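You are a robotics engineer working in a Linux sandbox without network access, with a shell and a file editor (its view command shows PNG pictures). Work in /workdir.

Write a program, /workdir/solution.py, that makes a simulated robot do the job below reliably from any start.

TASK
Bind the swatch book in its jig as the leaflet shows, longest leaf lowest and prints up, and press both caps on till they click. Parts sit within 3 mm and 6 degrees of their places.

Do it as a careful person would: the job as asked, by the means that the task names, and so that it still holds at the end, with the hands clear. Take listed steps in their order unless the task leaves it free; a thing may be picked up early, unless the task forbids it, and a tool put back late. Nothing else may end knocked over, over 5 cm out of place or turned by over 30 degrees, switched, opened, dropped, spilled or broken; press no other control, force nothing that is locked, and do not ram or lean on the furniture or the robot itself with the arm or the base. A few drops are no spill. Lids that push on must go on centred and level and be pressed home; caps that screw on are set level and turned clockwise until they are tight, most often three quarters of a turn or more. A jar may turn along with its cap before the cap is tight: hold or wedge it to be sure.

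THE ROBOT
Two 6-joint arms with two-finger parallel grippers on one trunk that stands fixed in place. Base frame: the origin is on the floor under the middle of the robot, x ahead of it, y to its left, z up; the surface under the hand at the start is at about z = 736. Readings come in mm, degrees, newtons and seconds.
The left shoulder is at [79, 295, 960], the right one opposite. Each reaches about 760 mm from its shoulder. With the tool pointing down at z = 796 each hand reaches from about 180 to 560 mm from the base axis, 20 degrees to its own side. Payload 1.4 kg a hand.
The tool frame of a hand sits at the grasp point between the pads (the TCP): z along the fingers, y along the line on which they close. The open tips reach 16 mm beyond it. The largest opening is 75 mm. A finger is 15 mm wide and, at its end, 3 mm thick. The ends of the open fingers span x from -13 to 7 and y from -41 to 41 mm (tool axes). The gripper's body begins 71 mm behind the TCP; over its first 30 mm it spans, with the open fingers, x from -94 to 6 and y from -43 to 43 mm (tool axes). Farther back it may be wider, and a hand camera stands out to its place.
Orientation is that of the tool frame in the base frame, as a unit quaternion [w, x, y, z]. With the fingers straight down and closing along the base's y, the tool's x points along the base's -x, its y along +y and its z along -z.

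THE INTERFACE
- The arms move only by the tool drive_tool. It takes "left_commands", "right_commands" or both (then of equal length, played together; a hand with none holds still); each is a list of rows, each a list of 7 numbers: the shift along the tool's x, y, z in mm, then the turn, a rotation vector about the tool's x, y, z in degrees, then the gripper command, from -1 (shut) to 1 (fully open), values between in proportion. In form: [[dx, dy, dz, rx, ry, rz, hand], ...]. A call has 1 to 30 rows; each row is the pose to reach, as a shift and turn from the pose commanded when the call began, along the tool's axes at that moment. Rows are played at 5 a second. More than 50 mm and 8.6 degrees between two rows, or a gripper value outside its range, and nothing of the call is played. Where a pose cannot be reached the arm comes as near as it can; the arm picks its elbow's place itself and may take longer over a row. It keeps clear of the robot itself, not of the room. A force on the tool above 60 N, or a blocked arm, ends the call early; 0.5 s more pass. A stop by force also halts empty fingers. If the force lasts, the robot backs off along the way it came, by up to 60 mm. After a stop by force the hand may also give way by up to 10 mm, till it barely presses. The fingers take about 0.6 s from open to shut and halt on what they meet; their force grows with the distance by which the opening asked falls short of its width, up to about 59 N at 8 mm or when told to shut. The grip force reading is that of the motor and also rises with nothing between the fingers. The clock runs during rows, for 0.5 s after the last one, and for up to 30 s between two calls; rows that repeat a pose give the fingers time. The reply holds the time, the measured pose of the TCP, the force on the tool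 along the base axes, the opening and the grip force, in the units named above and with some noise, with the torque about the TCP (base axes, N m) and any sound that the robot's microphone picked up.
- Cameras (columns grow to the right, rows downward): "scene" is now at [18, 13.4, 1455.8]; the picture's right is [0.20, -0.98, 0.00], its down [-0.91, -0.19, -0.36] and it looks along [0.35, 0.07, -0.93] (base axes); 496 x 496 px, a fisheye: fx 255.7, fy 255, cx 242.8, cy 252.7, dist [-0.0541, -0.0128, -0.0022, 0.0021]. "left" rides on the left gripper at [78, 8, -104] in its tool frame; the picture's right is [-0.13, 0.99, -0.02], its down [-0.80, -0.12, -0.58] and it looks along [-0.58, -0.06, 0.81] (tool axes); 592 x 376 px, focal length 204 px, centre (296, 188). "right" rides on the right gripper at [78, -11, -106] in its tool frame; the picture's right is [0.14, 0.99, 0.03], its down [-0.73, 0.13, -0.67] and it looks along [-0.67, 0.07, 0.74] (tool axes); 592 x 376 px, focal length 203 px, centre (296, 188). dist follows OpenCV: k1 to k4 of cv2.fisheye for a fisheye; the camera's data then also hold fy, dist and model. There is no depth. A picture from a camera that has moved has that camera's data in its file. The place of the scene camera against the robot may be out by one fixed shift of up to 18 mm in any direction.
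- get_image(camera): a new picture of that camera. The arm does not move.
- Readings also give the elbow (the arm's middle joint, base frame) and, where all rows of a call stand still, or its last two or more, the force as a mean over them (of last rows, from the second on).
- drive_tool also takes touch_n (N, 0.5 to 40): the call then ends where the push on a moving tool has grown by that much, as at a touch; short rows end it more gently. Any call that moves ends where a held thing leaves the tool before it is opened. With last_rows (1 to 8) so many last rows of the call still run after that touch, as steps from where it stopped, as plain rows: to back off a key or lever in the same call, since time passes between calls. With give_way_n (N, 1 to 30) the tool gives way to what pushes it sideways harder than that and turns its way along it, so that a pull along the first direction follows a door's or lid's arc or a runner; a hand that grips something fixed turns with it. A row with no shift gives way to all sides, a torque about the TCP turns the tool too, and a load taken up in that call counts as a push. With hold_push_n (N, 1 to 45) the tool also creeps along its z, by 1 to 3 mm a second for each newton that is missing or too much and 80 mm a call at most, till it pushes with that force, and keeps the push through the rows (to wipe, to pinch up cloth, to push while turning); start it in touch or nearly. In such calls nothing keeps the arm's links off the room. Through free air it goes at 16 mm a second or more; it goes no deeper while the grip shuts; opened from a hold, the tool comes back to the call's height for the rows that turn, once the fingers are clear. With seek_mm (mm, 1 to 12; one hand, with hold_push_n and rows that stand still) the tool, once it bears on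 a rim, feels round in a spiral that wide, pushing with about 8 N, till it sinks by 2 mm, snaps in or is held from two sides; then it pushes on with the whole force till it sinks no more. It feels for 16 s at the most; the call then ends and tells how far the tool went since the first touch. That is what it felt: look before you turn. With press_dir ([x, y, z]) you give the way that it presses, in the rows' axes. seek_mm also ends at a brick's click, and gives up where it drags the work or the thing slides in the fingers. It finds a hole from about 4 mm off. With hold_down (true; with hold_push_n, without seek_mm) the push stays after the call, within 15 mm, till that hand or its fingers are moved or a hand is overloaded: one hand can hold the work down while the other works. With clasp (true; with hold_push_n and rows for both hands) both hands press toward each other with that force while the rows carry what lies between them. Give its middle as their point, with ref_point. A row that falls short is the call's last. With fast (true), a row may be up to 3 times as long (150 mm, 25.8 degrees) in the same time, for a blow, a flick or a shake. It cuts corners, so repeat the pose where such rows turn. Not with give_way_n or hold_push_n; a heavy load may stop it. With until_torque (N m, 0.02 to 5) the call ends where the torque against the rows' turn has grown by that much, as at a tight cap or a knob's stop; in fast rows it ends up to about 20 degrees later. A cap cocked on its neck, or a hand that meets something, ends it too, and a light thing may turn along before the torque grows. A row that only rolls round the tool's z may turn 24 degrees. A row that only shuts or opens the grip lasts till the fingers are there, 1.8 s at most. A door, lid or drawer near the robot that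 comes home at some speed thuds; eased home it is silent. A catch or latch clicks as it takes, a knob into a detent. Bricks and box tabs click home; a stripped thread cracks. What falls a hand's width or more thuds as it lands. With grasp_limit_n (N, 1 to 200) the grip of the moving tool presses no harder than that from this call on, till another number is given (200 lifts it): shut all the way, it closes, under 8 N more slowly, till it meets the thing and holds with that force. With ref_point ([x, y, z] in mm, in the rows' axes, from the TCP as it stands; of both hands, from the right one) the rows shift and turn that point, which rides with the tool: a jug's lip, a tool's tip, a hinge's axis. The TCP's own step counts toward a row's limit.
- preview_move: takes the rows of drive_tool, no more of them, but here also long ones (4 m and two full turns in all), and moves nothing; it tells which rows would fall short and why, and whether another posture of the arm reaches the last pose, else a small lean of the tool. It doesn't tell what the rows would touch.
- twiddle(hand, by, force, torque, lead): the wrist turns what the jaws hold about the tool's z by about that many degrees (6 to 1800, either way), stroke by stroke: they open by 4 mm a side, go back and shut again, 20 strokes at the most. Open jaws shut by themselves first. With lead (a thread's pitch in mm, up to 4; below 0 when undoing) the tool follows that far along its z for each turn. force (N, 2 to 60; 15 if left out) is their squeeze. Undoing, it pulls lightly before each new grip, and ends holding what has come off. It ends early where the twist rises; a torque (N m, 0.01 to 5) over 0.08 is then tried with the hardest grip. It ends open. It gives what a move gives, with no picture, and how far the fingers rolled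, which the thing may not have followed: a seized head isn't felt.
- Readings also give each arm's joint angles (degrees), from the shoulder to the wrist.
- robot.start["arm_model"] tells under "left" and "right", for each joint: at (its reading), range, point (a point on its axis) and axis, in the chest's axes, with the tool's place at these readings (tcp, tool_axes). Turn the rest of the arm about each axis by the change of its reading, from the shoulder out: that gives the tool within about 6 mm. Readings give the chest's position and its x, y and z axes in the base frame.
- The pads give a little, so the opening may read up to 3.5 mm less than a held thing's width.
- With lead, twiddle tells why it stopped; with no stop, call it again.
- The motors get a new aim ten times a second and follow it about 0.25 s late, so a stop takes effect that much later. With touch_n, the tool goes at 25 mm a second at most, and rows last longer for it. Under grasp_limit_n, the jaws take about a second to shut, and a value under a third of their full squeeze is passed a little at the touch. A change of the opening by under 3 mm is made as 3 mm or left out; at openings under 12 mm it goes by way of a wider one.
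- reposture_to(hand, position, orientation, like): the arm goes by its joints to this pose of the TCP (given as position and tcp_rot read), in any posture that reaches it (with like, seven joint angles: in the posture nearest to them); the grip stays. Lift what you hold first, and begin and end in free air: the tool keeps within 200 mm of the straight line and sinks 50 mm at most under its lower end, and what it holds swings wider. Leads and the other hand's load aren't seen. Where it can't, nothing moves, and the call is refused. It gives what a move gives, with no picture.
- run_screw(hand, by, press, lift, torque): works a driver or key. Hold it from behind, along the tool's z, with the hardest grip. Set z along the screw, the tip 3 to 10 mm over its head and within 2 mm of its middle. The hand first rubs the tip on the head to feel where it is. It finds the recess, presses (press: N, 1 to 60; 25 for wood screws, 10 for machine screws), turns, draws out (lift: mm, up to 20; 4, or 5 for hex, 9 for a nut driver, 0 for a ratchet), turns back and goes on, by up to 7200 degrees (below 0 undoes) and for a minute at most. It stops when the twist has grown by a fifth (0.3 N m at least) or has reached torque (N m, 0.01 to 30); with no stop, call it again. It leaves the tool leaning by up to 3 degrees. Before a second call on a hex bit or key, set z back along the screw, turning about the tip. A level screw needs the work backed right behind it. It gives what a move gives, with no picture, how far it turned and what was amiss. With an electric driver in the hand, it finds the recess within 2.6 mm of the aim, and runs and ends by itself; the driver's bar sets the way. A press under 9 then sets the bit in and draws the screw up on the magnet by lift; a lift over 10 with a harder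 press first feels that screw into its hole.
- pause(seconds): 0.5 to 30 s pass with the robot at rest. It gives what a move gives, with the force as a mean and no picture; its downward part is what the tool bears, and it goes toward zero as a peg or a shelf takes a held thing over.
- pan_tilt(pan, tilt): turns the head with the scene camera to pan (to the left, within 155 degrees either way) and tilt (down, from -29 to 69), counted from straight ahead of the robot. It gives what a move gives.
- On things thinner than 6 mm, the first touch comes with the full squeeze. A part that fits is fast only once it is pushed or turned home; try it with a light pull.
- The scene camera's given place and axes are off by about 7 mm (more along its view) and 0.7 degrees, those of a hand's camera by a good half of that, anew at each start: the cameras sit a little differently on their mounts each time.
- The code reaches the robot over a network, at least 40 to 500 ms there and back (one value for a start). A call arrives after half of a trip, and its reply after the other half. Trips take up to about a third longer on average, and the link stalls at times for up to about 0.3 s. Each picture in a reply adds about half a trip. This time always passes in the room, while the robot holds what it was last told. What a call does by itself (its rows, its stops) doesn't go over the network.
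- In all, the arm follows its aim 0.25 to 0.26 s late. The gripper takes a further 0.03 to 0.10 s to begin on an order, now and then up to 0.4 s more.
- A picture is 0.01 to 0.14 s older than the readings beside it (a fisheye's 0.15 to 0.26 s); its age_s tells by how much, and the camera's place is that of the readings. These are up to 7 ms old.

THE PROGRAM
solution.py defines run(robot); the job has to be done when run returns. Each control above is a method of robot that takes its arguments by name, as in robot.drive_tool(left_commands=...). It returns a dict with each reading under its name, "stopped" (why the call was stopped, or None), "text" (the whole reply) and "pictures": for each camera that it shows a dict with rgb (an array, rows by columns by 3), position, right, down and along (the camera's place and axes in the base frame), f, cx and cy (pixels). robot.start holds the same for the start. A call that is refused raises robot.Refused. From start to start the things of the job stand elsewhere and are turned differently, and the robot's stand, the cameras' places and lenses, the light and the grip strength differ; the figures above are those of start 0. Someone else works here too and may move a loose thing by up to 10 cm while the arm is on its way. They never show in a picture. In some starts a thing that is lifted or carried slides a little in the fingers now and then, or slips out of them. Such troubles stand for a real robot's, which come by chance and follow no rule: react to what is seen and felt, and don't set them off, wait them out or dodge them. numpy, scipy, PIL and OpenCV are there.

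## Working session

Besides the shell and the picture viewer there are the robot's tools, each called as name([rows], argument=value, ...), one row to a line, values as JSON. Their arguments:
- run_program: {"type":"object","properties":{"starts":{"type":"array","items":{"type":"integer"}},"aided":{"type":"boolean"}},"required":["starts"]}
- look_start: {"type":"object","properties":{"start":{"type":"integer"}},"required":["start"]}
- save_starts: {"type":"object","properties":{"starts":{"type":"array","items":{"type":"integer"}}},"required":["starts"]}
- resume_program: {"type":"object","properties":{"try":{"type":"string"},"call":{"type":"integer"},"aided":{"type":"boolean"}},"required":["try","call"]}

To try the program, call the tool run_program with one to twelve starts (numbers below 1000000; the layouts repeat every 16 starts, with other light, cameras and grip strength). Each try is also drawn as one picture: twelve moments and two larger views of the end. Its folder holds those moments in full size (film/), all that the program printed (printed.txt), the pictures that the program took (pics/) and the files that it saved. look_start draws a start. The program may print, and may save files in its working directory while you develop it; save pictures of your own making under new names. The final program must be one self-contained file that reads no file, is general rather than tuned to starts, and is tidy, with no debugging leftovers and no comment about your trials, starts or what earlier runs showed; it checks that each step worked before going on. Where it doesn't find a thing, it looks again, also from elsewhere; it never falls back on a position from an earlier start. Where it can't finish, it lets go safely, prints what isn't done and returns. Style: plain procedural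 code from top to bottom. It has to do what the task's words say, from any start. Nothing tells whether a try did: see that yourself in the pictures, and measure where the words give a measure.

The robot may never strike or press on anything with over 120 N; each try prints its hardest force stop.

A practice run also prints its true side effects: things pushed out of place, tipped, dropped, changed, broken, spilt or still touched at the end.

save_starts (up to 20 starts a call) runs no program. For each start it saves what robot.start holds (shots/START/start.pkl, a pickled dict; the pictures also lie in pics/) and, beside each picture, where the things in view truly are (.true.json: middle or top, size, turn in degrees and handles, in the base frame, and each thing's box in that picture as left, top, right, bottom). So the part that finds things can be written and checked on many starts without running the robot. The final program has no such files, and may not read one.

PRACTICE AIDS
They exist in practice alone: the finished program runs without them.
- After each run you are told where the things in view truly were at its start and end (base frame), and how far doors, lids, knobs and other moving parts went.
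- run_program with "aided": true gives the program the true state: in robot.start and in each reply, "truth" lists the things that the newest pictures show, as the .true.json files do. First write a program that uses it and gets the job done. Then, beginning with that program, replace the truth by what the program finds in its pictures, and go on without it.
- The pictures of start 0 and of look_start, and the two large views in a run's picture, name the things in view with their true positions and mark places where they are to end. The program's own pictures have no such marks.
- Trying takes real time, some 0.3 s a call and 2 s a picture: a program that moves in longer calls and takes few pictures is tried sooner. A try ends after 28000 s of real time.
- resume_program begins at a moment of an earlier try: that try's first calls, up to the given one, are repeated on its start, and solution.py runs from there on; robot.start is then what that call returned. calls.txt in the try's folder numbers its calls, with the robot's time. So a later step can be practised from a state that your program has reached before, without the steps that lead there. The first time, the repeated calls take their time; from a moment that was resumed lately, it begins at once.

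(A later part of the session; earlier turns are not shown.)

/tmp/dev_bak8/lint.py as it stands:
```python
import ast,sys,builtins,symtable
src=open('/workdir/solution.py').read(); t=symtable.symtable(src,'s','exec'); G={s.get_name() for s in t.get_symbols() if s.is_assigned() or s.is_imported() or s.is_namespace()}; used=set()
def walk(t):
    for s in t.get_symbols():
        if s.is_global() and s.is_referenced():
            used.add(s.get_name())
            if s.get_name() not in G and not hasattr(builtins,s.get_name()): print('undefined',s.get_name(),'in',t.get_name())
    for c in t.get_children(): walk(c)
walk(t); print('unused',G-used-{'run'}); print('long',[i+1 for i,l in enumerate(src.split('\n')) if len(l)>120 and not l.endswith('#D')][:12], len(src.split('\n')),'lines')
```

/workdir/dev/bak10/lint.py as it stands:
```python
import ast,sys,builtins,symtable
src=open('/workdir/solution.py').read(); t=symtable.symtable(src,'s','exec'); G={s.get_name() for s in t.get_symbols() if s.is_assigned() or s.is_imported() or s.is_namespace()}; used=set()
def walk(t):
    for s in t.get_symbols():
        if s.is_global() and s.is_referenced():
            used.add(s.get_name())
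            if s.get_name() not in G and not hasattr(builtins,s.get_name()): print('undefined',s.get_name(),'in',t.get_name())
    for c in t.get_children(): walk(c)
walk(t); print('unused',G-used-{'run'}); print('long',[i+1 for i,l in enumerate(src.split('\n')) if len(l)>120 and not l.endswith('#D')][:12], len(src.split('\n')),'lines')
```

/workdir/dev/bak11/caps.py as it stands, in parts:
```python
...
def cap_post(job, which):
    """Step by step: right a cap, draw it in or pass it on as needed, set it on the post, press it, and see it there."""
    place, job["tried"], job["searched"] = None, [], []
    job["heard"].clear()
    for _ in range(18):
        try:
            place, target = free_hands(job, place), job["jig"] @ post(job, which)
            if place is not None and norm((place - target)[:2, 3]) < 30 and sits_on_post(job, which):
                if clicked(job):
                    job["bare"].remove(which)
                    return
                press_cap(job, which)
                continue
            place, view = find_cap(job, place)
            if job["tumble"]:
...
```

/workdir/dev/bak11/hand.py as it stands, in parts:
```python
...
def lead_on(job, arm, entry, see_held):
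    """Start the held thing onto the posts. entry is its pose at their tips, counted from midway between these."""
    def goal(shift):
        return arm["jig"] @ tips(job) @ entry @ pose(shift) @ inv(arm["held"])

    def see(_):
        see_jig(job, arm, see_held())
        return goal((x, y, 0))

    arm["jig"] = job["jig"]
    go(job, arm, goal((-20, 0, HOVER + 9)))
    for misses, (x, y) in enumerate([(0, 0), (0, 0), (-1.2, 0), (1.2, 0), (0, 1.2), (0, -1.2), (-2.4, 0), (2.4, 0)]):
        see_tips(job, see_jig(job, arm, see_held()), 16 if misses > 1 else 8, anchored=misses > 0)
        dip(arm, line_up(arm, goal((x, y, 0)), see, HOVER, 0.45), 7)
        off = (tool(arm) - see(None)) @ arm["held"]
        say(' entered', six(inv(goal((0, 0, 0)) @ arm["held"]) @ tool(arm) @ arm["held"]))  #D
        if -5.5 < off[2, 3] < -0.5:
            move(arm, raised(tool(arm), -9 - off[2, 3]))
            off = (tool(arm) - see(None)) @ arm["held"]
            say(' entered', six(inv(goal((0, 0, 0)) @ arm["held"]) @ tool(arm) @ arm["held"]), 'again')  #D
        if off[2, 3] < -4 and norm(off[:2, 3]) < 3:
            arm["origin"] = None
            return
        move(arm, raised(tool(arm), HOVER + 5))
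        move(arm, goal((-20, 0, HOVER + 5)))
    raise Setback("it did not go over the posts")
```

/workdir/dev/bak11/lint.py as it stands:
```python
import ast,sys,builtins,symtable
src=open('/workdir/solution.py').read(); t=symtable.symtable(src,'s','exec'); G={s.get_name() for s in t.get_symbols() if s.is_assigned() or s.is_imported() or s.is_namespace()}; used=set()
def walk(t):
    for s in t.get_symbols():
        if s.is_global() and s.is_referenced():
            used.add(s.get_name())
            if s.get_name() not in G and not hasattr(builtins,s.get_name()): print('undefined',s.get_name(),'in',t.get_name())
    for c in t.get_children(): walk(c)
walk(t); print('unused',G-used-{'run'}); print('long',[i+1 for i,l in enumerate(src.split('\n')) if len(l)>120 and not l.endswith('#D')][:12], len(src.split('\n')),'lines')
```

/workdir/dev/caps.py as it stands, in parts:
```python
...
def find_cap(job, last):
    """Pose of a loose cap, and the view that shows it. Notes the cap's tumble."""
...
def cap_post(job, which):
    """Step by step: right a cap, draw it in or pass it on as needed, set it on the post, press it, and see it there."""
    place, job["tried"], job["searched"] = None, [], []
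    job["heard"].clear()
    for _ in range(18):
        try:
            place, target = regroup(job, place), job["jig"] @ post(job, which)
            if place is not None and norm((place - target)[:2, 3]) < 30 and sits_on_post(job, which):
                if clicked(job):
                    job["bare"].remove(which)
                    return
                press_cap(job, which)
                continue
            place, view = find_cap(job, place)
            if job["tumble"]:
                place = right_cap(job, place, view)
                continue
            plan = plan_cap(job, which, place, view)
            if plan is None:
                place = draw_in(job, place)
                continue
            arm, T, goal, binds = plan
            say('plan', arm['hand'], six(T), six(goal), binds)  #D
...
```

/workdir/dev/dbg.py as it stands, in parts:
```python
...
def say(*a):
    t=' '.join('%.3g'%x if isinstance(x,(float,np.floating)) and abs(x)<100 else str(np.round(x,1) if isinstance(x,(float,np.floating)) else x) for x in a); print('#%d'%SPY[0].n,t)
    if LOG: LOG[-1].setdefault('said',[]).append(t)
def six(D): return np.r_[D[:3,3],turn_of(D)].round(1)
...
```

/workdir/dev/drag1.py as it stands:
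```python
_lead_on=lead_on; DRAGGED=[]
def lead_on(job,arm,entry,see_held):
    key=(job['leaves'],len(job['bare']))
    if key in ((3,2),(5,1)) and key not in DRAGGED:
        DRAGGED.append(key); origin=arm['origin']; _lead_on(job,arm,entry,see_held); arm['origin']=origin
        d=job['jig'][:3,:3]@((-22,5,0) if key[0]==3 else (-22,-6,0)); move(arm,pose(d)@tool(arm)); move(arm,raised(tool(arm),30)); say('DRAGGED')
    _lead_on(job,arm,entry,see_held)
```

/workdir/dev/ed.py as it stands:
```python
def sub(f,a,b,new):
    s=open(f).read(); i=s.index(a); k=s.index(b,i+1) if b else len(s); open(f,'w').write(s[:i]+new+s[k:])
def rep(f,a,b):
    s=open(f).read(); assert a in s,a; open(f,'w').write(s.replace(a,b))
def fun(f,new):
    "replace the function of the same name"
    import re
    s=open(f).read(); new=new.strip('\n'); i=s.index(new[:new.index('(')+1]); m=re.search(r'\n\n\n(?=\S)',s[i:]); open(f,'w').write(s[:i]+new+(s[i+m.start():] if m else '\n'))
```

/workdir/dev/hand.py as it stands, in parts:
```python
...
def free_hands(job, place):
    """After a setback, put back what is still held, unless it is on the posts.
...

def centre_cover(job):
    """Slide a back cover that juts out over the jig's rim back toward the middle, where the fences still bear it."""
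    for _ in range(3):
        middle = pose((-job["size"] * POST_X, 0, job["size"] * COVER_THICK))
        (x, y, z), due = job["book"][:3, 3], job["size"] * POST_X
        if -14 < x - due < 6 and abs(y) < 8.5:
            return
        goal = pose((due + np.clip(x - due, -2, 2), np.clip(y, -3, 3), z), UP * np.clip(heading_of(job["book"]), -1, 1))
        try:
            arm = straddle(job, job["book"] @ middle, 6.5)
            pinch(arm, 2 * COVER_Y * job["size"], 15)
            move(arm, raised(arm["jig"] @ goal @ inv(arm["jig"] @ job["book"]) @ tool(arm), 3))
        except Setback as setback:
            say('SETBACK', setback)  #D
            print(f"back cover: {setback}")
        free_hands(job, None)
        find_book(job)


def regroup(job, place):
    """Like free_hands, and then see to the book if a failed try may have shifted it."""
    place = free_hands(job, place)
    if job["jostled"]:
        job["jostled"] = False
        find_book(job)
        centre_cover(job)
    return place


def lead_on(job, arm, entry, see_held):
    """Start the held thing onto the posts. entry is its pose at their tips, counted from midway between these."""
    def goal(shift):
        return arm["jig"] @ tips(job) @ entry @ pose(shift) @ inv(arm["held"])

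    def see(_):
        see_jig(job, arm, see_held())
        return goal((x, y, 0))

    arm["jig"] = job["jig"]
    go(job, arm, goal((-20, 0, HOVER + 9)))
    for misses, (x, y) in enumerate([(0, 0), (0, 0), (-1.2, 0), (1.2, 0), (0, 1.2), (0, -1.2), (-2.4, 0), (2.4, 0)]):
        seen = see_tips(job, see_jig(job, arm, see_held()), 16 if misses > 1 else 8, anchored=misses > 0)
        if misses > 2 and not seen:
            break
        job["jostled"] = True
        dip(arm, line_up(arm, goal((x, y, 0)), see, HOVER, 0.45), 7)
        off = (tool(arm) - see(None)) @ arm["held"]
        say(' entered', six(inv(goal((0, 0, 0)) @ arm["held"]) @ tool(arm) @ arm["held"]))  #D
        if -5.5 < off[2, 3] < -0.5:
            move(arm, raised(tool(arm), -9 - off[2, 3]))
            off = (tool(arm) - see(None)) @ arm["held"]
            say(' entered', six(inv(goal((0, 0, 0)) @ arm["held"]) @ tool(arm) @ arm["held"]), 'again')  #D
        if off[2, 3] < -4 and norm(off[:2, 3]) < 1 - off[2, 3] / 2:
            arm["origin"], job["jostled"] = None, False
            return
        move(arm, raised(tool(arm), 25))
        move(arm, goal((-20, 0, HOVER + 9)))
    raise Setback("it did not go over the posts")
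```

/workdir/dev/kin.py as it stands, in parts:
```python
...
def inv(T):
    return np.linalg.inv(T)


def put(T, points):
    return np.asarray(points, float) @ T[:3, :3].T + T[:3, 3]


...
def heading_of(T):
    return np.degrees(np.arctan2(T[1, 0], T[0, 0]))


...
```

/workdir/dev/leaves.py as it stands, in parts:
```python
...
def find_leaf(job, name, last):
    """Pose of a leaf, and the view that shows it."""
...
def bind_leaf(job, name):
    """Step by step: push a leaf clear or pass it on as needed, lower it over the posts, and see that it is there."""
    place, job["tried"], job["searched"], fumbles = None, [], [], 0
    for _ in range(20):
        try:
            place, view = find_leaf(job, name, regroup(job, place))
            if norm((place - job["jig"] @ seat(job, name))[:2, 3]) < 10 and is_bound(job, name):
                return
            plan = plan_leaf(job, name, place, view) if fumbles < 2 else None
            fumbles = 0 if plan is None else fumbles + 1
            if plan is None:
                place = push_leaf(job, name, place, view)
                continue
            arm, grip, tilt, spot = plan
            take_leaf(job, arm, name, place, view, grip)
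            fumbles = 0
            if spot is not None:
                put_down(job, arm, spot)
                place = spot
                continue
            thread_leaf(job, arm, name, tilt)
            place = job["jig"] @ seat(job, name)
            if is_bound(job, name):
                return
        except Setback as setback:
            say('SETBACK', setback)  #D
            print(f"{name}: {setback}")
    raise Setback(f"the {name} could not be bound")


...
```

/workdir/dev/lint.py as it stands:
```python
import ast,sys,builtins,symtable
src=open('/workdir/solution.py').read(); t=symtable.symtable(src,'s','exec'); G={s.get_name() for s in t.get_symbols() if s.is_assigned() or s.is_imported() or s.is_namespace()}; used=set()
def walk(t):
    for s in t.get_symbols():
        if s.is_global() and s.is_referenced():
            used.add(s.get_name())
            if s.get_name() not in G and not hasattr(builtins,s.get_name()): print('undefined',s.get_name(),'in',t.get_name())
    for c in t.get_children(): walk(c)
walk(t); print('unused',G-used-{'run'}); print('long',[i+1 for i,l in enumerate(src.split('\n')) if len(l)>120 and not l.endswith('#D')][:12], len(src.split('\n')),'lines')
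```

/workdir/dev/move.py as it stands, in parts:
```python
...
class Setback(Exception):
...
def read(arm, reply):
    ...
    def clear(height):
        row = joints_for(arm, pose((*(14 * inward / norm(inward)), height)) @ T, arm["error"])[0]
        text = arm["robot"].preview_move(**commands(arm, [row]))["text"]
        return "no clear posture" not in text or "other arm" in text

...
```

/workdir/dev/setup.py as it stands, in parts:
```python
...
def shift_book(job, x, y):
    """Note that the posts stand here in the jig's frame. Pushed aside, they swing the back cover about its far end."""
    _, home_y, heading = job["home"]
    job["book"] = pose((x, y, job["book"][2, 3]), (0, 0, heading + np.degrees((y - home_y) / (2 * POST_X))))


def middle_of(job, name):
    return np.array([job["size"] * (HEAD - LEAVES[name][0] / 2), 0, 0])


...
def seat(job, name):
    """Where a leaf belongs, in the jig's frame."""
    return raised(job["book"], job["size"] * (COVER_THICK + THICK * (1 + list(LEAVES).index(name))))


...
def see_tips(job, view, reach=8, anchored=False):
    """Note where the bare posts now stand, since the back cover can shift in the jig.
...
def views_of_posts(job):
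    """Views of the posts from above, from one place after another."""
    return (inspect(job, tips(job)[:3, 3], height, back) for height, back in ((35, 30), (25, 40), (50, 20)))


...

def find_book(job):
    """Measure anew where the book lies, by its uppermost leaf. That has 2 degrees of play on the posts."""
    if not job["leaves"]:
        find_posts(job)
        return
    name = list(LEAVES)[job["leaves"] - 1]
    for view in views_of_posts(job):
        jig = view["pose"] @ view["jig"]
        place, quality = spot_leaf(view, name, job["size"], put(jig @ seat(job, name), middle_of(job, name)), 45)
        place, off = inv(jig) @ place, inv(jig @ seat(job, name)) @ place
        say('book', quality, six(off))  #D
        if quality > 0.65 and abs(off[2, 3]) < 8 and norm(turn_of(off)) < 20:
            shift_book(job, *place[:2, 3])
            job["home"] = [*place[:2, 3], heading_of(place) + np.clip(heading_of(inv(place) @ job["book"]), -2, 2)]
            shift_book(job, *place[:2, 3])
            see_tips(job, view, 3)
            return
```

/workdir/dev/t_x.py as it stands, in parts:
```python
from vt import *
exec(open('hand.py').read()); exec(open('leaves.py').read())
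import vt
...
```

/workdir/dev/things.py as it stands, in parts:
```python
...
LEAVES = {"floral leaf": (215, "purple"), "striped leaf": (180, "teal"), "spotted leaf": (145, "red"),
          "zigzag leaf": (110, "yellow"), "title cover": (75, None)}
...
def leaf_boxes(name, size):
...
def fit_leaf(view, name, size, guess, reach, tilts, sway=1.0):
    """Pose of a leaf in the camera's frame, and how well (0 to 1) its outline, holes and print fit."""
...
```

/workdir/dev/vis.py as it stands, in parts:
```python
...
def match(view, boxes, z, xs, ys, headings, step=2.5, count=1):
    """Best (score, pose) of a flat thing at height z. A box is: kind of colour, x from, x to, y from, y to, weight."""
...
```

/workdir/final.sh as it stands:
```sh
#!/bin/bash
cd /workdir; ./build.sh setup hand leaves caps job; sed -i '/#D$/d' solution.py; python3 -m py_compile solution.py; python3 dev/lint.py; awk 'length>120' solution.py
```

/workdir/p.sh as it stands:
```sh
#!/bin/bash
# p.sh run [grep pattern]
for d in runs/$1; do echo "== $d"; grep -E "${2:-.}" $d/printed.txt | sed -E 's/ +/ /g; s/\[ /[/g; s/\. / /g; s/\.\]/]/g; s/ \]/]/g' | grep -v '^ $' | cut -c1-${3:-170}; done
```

resume_program(try="068_start3023", call=314, aided=true)

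```text
start 3023: the program ran to its end; ended at 3720 s after 1607 calls; force stops 0; side effects: book back was pushed out of place; picture: runs/069_start3023/film.png
truly, at the start (base frame, mm): floral swatch leaf middle [529.0, 156.0, 757.0], turned -70.0 degrees; striped swatch leaf middle [421.0, -377.0, 757.0], turned 73.0 degrees; spotted swatch leaf middle [613.0, 187.0, 757.0], turned -70.0 degrees; zigzag swatch leaf middle [444.0, 126.0, 757.0], turned -70.0 degrees; title cover middle [510.0, -408.0, 757.0], turned -108.0 degrees; post cap middle [598.0, -326.0, 741.0], turned -83.0 degrees; post cap middle [389.0, -105.0, 741.0], turned -170.0 degrees; back cover middle [531.0, -108.0, 762.0], turned -93.0 degrees; short leaf rest middle [465.0, -391.0, 744.0], turned -107.0 degrees; long leaf rest middle [529.0, 156.0, 744.0], turned -70.0 degrees
truly, at the end (base frame, mm): floral swatch leaf middle [566.0, -153.0, 751.0], turned -91.0 degrees; striped swatch leaf middle [566.0, -134.0, 755.0], turned -92.0 degrees; spotted swatch leaf middle [565.0, -116.0, 760.0], turned -93.0 degrees; zigzag swatch leaf middle [566.0, -97.0, 764.0], turned -94.0 degrees; title cover middle [568.0, -79.0, 768.0], turned -93.0 degrees; post cap middle [554.0, -15.0, 748.0], turned -15.0 degrees; post cap middle [554.0, -52.0, 779.0], turned 77.0 degrees; short leaf rest middle [465.0, -391.0, 744.0], turned -107.0 degrees
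```

```bash
cd /workdir && ./p.sh '069_*' 'DRAG|tips|entered|book|SETBACK|REPLY|bound|width|CHECK|short|on post|found cap|askew' 110 | head -110
```

```text
== runs/069_start3023
#0 CHECKPOINT zigzag leaf
#25 width 56.7 57.9
#49 width 57 57.9
#54 tips [103.59 2.41] 0.719 True
#63 entered [-0.9 0.1 -3.7 -1.3 -0.9 -0]
#65 entered [-0.6 -0.1 -6.5 -1.4 -0.8 0] again
#67 DRAGGED
#69 tips [108.73 10.05] 0.0512 True
#79 entered [0.3 -1.4 -0 0.1 -1.6 -0]
#82 tips [109.93 10.46] 0.0165 True
#106 entered [-0 0.5 -0.4 0.1 -0.9 -0.1]
#108 entered [1.2 -2.3 0.2 -0.7 -1.5 0.2] again
#111 tips [108.79 3.25] 0.00651 True
#153 entered [-0.2 -2.2 -0.3 -0.1 -1.7 -0.1]
#156 tips [109.1 13.46] 0.0656 True
#156 SETBACK it did not go over the posts
#165 book 0.855 [-18.9 9.7 -1.5 -0.3 1.7 2]
#165 tips [85.21 12.58] 0.528 True
#182 short 3.24
#190 width 63.7 64.3
#195 book 0.841 [9.4 -6.3 -0.2 0.2 3.1 -4.1]
#195 tips [94.95 7.46] 0.748 True
#213 width 56.7 57.9
#218 tips [94.32 8.24] 0.665 False
#231 entered [-0.2 0.3 -4.3 1 0.2 0.1]
#233 entered [-0.4 0.6 -8 1.2 0.4 0] again
#239 bound zigzag leaf 0.868 [-0.7 0 -1.6 -0.8 0.3 -0.4] 1.07
#239 tips [94.26 8.85] 0.686 True
#239 CHECKPOINT title cover
#270 width 57 57.9
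#275 tips [94.27 8.65] 0.679 True
#290 entered [0.7 0 -3.3 -0.7 -0.2 -0.3]
#292 entered [0.9 -1 -7.6 -0.9 -0.4 -0.1] again
#302 bound title cover 0.914 [0.4 -2.7 -2.4 1.7 0.7 -0.2] 1.07
#302 tips [95.01 5.94] 0.817 True
#302 CHECKPOINT square
#305 askew [0.35 0.58 0.45] -0.12
#305 CHECKPOINT 0
#312 found cap 1 [386.7 -103.5 737 -0.2 -0.3 -3.1] 0 -7.37
#322 width 16.1 17.1
#332 tips [95.61 5.93] 0.691 True
#346 entered [-0.2 0.6 -8.1 0.8 -0.2 0.1]
#350 on post 0.909 [-0.2 -0.3 -1.9 0.3 0.3 -0]
#372 REPLY ['heard: snap']
#379 on post 0.955 [-0.1 -1.1 -3.4 0.3 0.4 0]
#379 CHECKPOINT 1
#387 found cap 1 [598.2 -330.5 739.8 -0.2 0 3.3] 0 -4.59
#421 width 16.1 17.1
#431 tips [95.14 4.66] 0.913 True
#450 entered [-0.2 -0.1 -4.6 -0.4 -0.9 -0.1]
#452 entered [-0.3 0.1 -7.5 -0.5 -0.8 -0] again
#454 DRAGGED
#456 tips [92.94 4.22] 0.00624 True
#461 entered [-0.2 1.4 -7 0.5 0.2 -0.1]
#465 on post 0.523 [6.7 6.1 -1.2 -0.2 0.3 -0]
#467 on post 0.422 [5.4 6.2 1.1 -0 -0 0]
#469 on post 0.607 [8.1 5.2 -4.4 -0.1 0.2 -0]
#473 found cap 0.941 [529 -39.7 776.9 0 0.1 1.6] 0 32.6
#502 width 16.1 17.1
#512 tips [90.44 11.39] 0.129 True
#601 entered [1.6 -3.9 6.8 -1.1 -2.1 -0]
#604 tips [96.94 4.68] 0.147 True
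#690 entered [1.8 -3.8 6.6 -1 -1.9 -0.1]
#693 tips [98.54 4.3] 0.0364 True
#766 entered [-0.8 -4.3 6.5 -1 -1.1 -0.1]
#769 tips [99.13 5.11] 0.0413 True
#769 SETBACK it did not go over the posts
#776 book 0.706 [-22.4 4 -0.8 -0.5 0.1 -1.8]
#776 tips [72.13 8.32] 0.621 True
#786 short 8.12
#794 width 57.7 64.3
#794 SETBACK the grip missed
#798 book 0.767 [2.5 -0.8 -1.3 -0.7 1 -1.9]
#798 tips [74.02 7.58] 0.979 True
#821 short -0.503
#827 SETBACK the jig is not where it was expected
#830 book 0.753 [3.2 1.3 20.9 -1 -12 -2.4]
#832 book 0.684 [0.6 -0.7 3.3 -4.6 -3.5 -1.5]
#832 tips [74.07 6.52] 0.817 True
#846 short 0.368
#854 width 63.7 64.3
#859 book 0.717 [8.2 1.6 23.3 0.1 -13.9 -2.8]
#861 book 0.652 [7.6 1.7 18.3 -0.5 -11.3 -2.6]
#864 book 0.751 [8.9 1.1 24.7 0.1 -13.7 -3]
#868 found cap 0.71 [546.8 -15.4 755.5 0 -0 -1.8] 0 11.2
#954 SETBACK the fingers did not get into place
#959 found cap 1 [517.3 -62.4 774.7 -0.3 -0 6.9] 0 30.4
#987 width 16.1 17.1
#996 tips [68.46 6.85] 0.0361 True
#1085 entered [-3.5 -2.5 -5.2 -0.4 -0 -0.3]
#1087 entered [-3.4 -2.7 -5.1 -0.4 0.9 -0.3] again
#1090 tips [72.12 2.3] 0.0913 True
#1179 entered [-1.6 -0.5 -5.1 -0.4 0.3 -0.1]
#1181 entered [-1.5 -0.7 -5.1 -0.3 0.7 -0.1] again
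#1185 on post 0.909 [-1.3 -0.6 -1.6 -0.1 0.2 0]
#1206 REPLY ['stopped in row 4 (right hand): the arm was blocked (hand on something outside); the commanded po
#1207 SETBACK stopped in row 4 (right hand): the arm was blocked (hand on something outside); the commanded po
#1213 on post 1 [-1.5 -1 -1.8 -0.1 0.2 0]
#1236 REPLY ['stopped in row 5 (right hand): the arm was blocked (hand on something outside); the commanded po
#1237 SETBACK stopped in row 5 (right hand): the arm was blocked (hand on something outside); the commanded po
#1243 on post 1 [-0.2 1.1 -1.8 -0.2 0.1 0]
#1266 REPLY ['stopped in row 5 (right hand): the arm was blocked (hand on something outside); the commanded po
#1267 SETBACK stopped in row 5 (right hand): the arm was blocked (hand on something outside); the commanded po
#1274 on post 1 [-0.8 1.6 -2.2 -0.3 0 0]
#1295 REPLY ['stopped in row 5 (right hand): the arm was blocked (hand on something outside); the commanded po
#1296 SETBACK stopped in row 5 (right hand): the arm was blocked (hand on something outside); the commanded po
#1302 on post 1 [-1.5 -0.4 -2.8 -0.1 0.3 0]
#1324 REPLY ['stopped in row 5 (right hand): the arm was blocked (hand on something outside); the commanded po
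#1325 SETBACK stopped in row 5 (right hand): the arm was blocked (hand on something outside); the commanded po
```

```bash
cd /workdir && python3 - <<'P'
import glob,re
import numpy as np
Q=[]
for f in sorted(glob.glob('runs/0[56]*/printed.txt')):
    if '069_' in f: continue
    L=[l for l in open(f) if l.startswith('#')]
    for a,b,c in zip(L,L[1:],L[2:]):
        if ' tips ' in b and 'hover' in c and 'entered' not in a:
            q=float(b.split(']')[1].split()[0]); Q.append(q)
            if q<0.4: print(f.split('/')[1],b.strip()[:60],a.split()[1])
print(len(Q),np.percentile(Q,[1,5,25,50]))
P
```

```text
054_start2024 #69  tips [91.69 -0.07] 0.171 False held
054_start2030 #264  tips [101.36  -0.59] 0.163 True held
054_start2030 #335  tips [102.13  -0.03] 0.064 False held
054_start2031 #731  tips [105.02  11.15] 0.383 True gauge
054_start2036 #714  tips [95.78  0.98] 0.39 True gauge
054_start2043 #206  tips [94.35 -9.07] 0.362 False held
054_start2043 #354  tips [94.65 -8.71] 0.374 False held
058_start2036 #75  tips [96.38  0.18] 0.348 True gauge
061_start2024 #97  tips [92.72  0.31] 0.353 False held
063_start3012 #220  tips [98.04 -1.31] 0.319 False held
068_start3017 #489  tips [95.81  0.02] 0.0934 False held
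268 [0.16836 0.4239  0.63475 0.7525 ]
```

```bash
cd /workdir/dev && cat > /tmp/e.py <<'P'
from ed import *
old=open('bak11/hand.py').read(); i=old.index('def centre_cover'); k=old.index('def lead_on')
sub('hand.py','def centre_cover','def lead_on',old[i:k])
rep('hand.py','if misses > 2 and not seen','if misses > 1 and not seen')
rep('hand.py','arm["origin"], job["jostled"] = None, False','arm["origin"] = None')
fun('setup.py','''
def find_book(job):
    """Measure anew where the book lies, by its uppermost leaf, if a try that failed may have shifted it."""
    jostled, job["jostled"] = job["jostled"], False
    for view in views_of_posts(job) if jostled else ():
        if job["leaves"]:
            name, jig = list(LEAVES)[job["leaves"] - 1], view["pose"] @ view["jig"]
            x, y, z = put(jig @ seat(job, name), middle_of(job, name))
            headings = heading_of(jig @ job["book"]) + np.arange(-14, 15, 2)
            T = match(view, leaf_boxes(name, job["size"]), z, (x - 45, x + 45), (y - 45, y + 45), headings, 2.0)[0][1]
            seen, quality = fit_leaf(view, name, job["size"], inv(view["pose"]) @ T, 6, [0], 0.3)
            place = inv(view["jig"]) @ seen
            say('book', quality, six(inv(seat(job, name)) @ place))  #D
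            if quality < 0.6:
                continue
            play = np.clip(heading_of(inv(place) @ job["book"]), -1.5, 1.5)
            job["home"] = [*place[:2, 3], heading_of(place) + play]
            shift_book(job, *place[:2, 3])
        if see_tips(job, view, 4 if job["leaves"] else 16):
            return
'''.replace('play =','slack =').replace('+ play]','+ slack]'))
rep('leaves.py','''            place, view = find_leaf(job, name, regroup(job, place))
''','''            place = free_hands(job, place)
            find_book(job)
            place, view = find_leaf(job, name, place)
''')
rep('leaves.py','''    place, job["tried"], job["searched"], fumbles = None, [], [], 0
''','''    job.update(tried=[], searched=[], jostled=False)
    place, fumbles = None, 0
''')
rep('caps.py','place, target = regroup(job, place),','place, target = free_hands(job, place),')
rep('caps.py','''            place, view = find_cap(job, place)
''','''            find_book(job)
            place, view = find_cap(job, place)
''')
rep('caps.py','''    place, job["tried"], job["searched"] = None, [], []
    job["heard"].clear()
''','''    job.update(tried=[], searched=[], jostled=False)
    job["heard"].clear()
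    place = None
''')
P
PYTHONPATH=$PYTHONPATH:. python3 /tmp/e.py; sed -i 's/(-22,-6,0)/(14,-8,0)/' drag1.py; cd ..; ./resume.sh 068_start3023 zigzag; ./build.sh setup hand leaves caps job_resume dbg drag1
```

```text
['314']
```

resume_program(try="068_start3023", call=314, aided=true)

```text
start 3023: the program ran to its end; ended at 1908 s after 665 calls; force stops 0; side effects: none; picture: runs/070_start3023/film.png
truly, at the start (base frame, mm): floral swatch leaf middle [529.0, 156.0, 757.0], turned -70.0 degrees; striped swatch leaf middle [421.0, -377.0, 757.0], turned 73.0 degrees; spotted swatch leaf middle [613.0, 187.0, 757.0], turned -70.0 degrees; zigzag swatch leaf middle [444.0, 126.0, 757.0], turned -70.0 degrees; title cover middle [510.0, -408.0, 757.0], turned -108.0 degrees; post cap middle [598.0, -326.0, 741.0], turned -83.0 degrees; post cap middle [389.0, -105.0, 741.0], turned -170.0 degrees; back cover middle [531.0, -108.0, 762.0], turned -93.0 degrees; short leaf rest middle [465.0, -391.0, 744.0], turned -107.0 degrees; long leaf rest middle [529.0, 156.0, 744.0], turned -70.0 degrees
truly, at the end (base frame, mm): floral swatch leaf middle [539.0, -123.0, 751.0], turned -95.0 degrees; striped swatch leaf middle [541.0, -105.0, 755.0], turned -95.0 degrees; spotted swatch leaf middle [543.0, -87.0, 759.0], turned -95.0 degrees; zigzag swatch leaf middle [543.0, -68.0, 763.0], turned -96.0 degrees; title cover middle [546.0, -49.0, 767.0], turned -95.0 degrees; short leaf rest middle [465.0, -391.0, 744.0], turned -107.0 degrees
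```

```bash
cd /workdir && ./p.sh '070_*' 'DRAG|tips|entered|book|SETBACK|REPLY|bound|CHECK|short|on post|found cap|askew' 90 | paste - - | cut -c1-170
```

```text
== runs/070_start3023	#0 CHECKPOINT zigzag leaf
#55 tips [103.59 2.41] 0.722 True	#87 entered [-0.1 -0.1 -4.2 0.2 -0.3 -0.1]
#89 entered [-0.1 -0.4 -8 0.2 -0.2 -0.1] again	#91 DRAGGED
#93 tips [108.73 9.45] 0.125 True	#119 entered [1 -2.3 -0.1 0 -1.5 -0.1]
#122 tips [109.58 4.46] 0.101 True	#139 entered [0.7 -2.7 0.2 -0.6 -1.8 0]
#142 tips [109.05 -4.55] 0.0586 True	#142 SETBACK it did not go over the posts
#151 book 0.8 [-17.5 9.3 0.8 0.2 0.9 1.7]	#151 tips [86.16 12.14] 0.552 True
#172 tips [85.96 12.14] 0.767 False	#196 entered [-0.3 -0.6 -5.2 -0.1 -1.1 0.2]
#198 entered [-0.2 -0.7 -6.7 0.1 -1 0.2] again	#208 bound zigzag leaf 0.851 [0.7 0 -1.5 -0.8 0.2 0.2] 1.07
#208 tips [86.67 12.37] 0.784 True	#208 CHECKPOINT title cover
#234 tips [86.67 11.97] 0.624 False	#255 entered [0.1 -1.3 -3.9 -0.7 -0.5 -0.2]
#257 entered [0.2 -1.7 -7.4 -0.9 -0.5 -0] again	#263 bound title cover 0.825 [0.5 -0.6 -1.4 -0.7 0.3 0.9] 1.07
#263 tips [87.14 11.63] 0.704 True	#263 CHECKPOINT square
#266 askew [0.18 0 0.22] 2.5	#266 CHECKPOINT 0
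#273 found cap 1 [386.9 -103.6 737.3 -0.3 -0.4 -3.2] 0 -7.09	#296 tips [89.18 10.72] 0.71 True
#310 entered [0.5 -1.6 -3.4 -0.9 -0.7 0]	#312 entered [0.2 -1.1 -8.2 -1 -0.7 -0] again
#316 on post 0.909 [-0.3 -0.4 -1.7 -0 0.4 0]	#335 REPLY ['heard: snap']
#342 on post 1 [0.4 -0.5 -1.7 -0.2 0.1 0]	#342 CHECKPOINT 1
#350 found cap 1 [598.3 -330.1 740.5 -0.2 0 4.1] 0 -3.82	#378 tips [90.51 8.78] 0.756 True
#392 entered [-0.2 -1.4 -3.7 -0.5 -0.9 -0.2]	#394 entered [0.1 -1.9 -7.2 -0.7 -0.8 -0.1] again
#396 DRAGGED	#398 tips [95.49 1.57] 0.834 True
#437 entered [-0.1 -1.8 -2.7 -0.2 -2.1 -0]	#439 entered [0.1 -2.4 -3.1 -0.2 -1.9 0] again
#442 tips [96.47 0.93] 0.858 True	#488 entered [0 -1.6 -2.7 -0.2 -1.2 0]
#490 entered [0.3 -1.7 -3.1 -0.3 -1.2 0] again	#493 tips [96.47 0.93] 0.845 True
#518 entered [-1.6 -1.6 -2.9 -0.3 -3 -0.2]	#520 entered [-1.1 -1.6 -3.5 -0.2 -3 -0.2] again
#523 tips [96.46 0.73] 0.795 True	#567 entered [2.1 -0.7 -2.9 0.3 0 0]
#569 entered [2.2 -1 -2.8 0.3 0.1 0.1] again	#572 tips [96.47 0.93] 0.87 True
#612 entered [-0 -0.3 -3.6 0 -0.9 -0.1]	#614 entered [-0 -0 -6.7 0.2 -0.8 -0.1] again
#618 on post 1 [-0.1 0 -1.7 0.3 0.4 -0]	#647 REPLY ['heard: snap']
#654 on post 0.954 [0 0 -1.5 0.4 0.4 0]	The book is bound, and both caps have clicked.
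#657 askew [0 0.43 0.45] 0.129	
```

```bash
cd /workdir && ./final.sh && cp solution.py dev/final_071.py && rm -rf dev/bak12 && mkdir dev/bak12 && cp dev/*.py dev/bak12/ && grep -n -E 'say\(|SPY|LOG|TAPS|pickle|truth' solution.py
```

```text
unused set()
long [] 1961 lines
```

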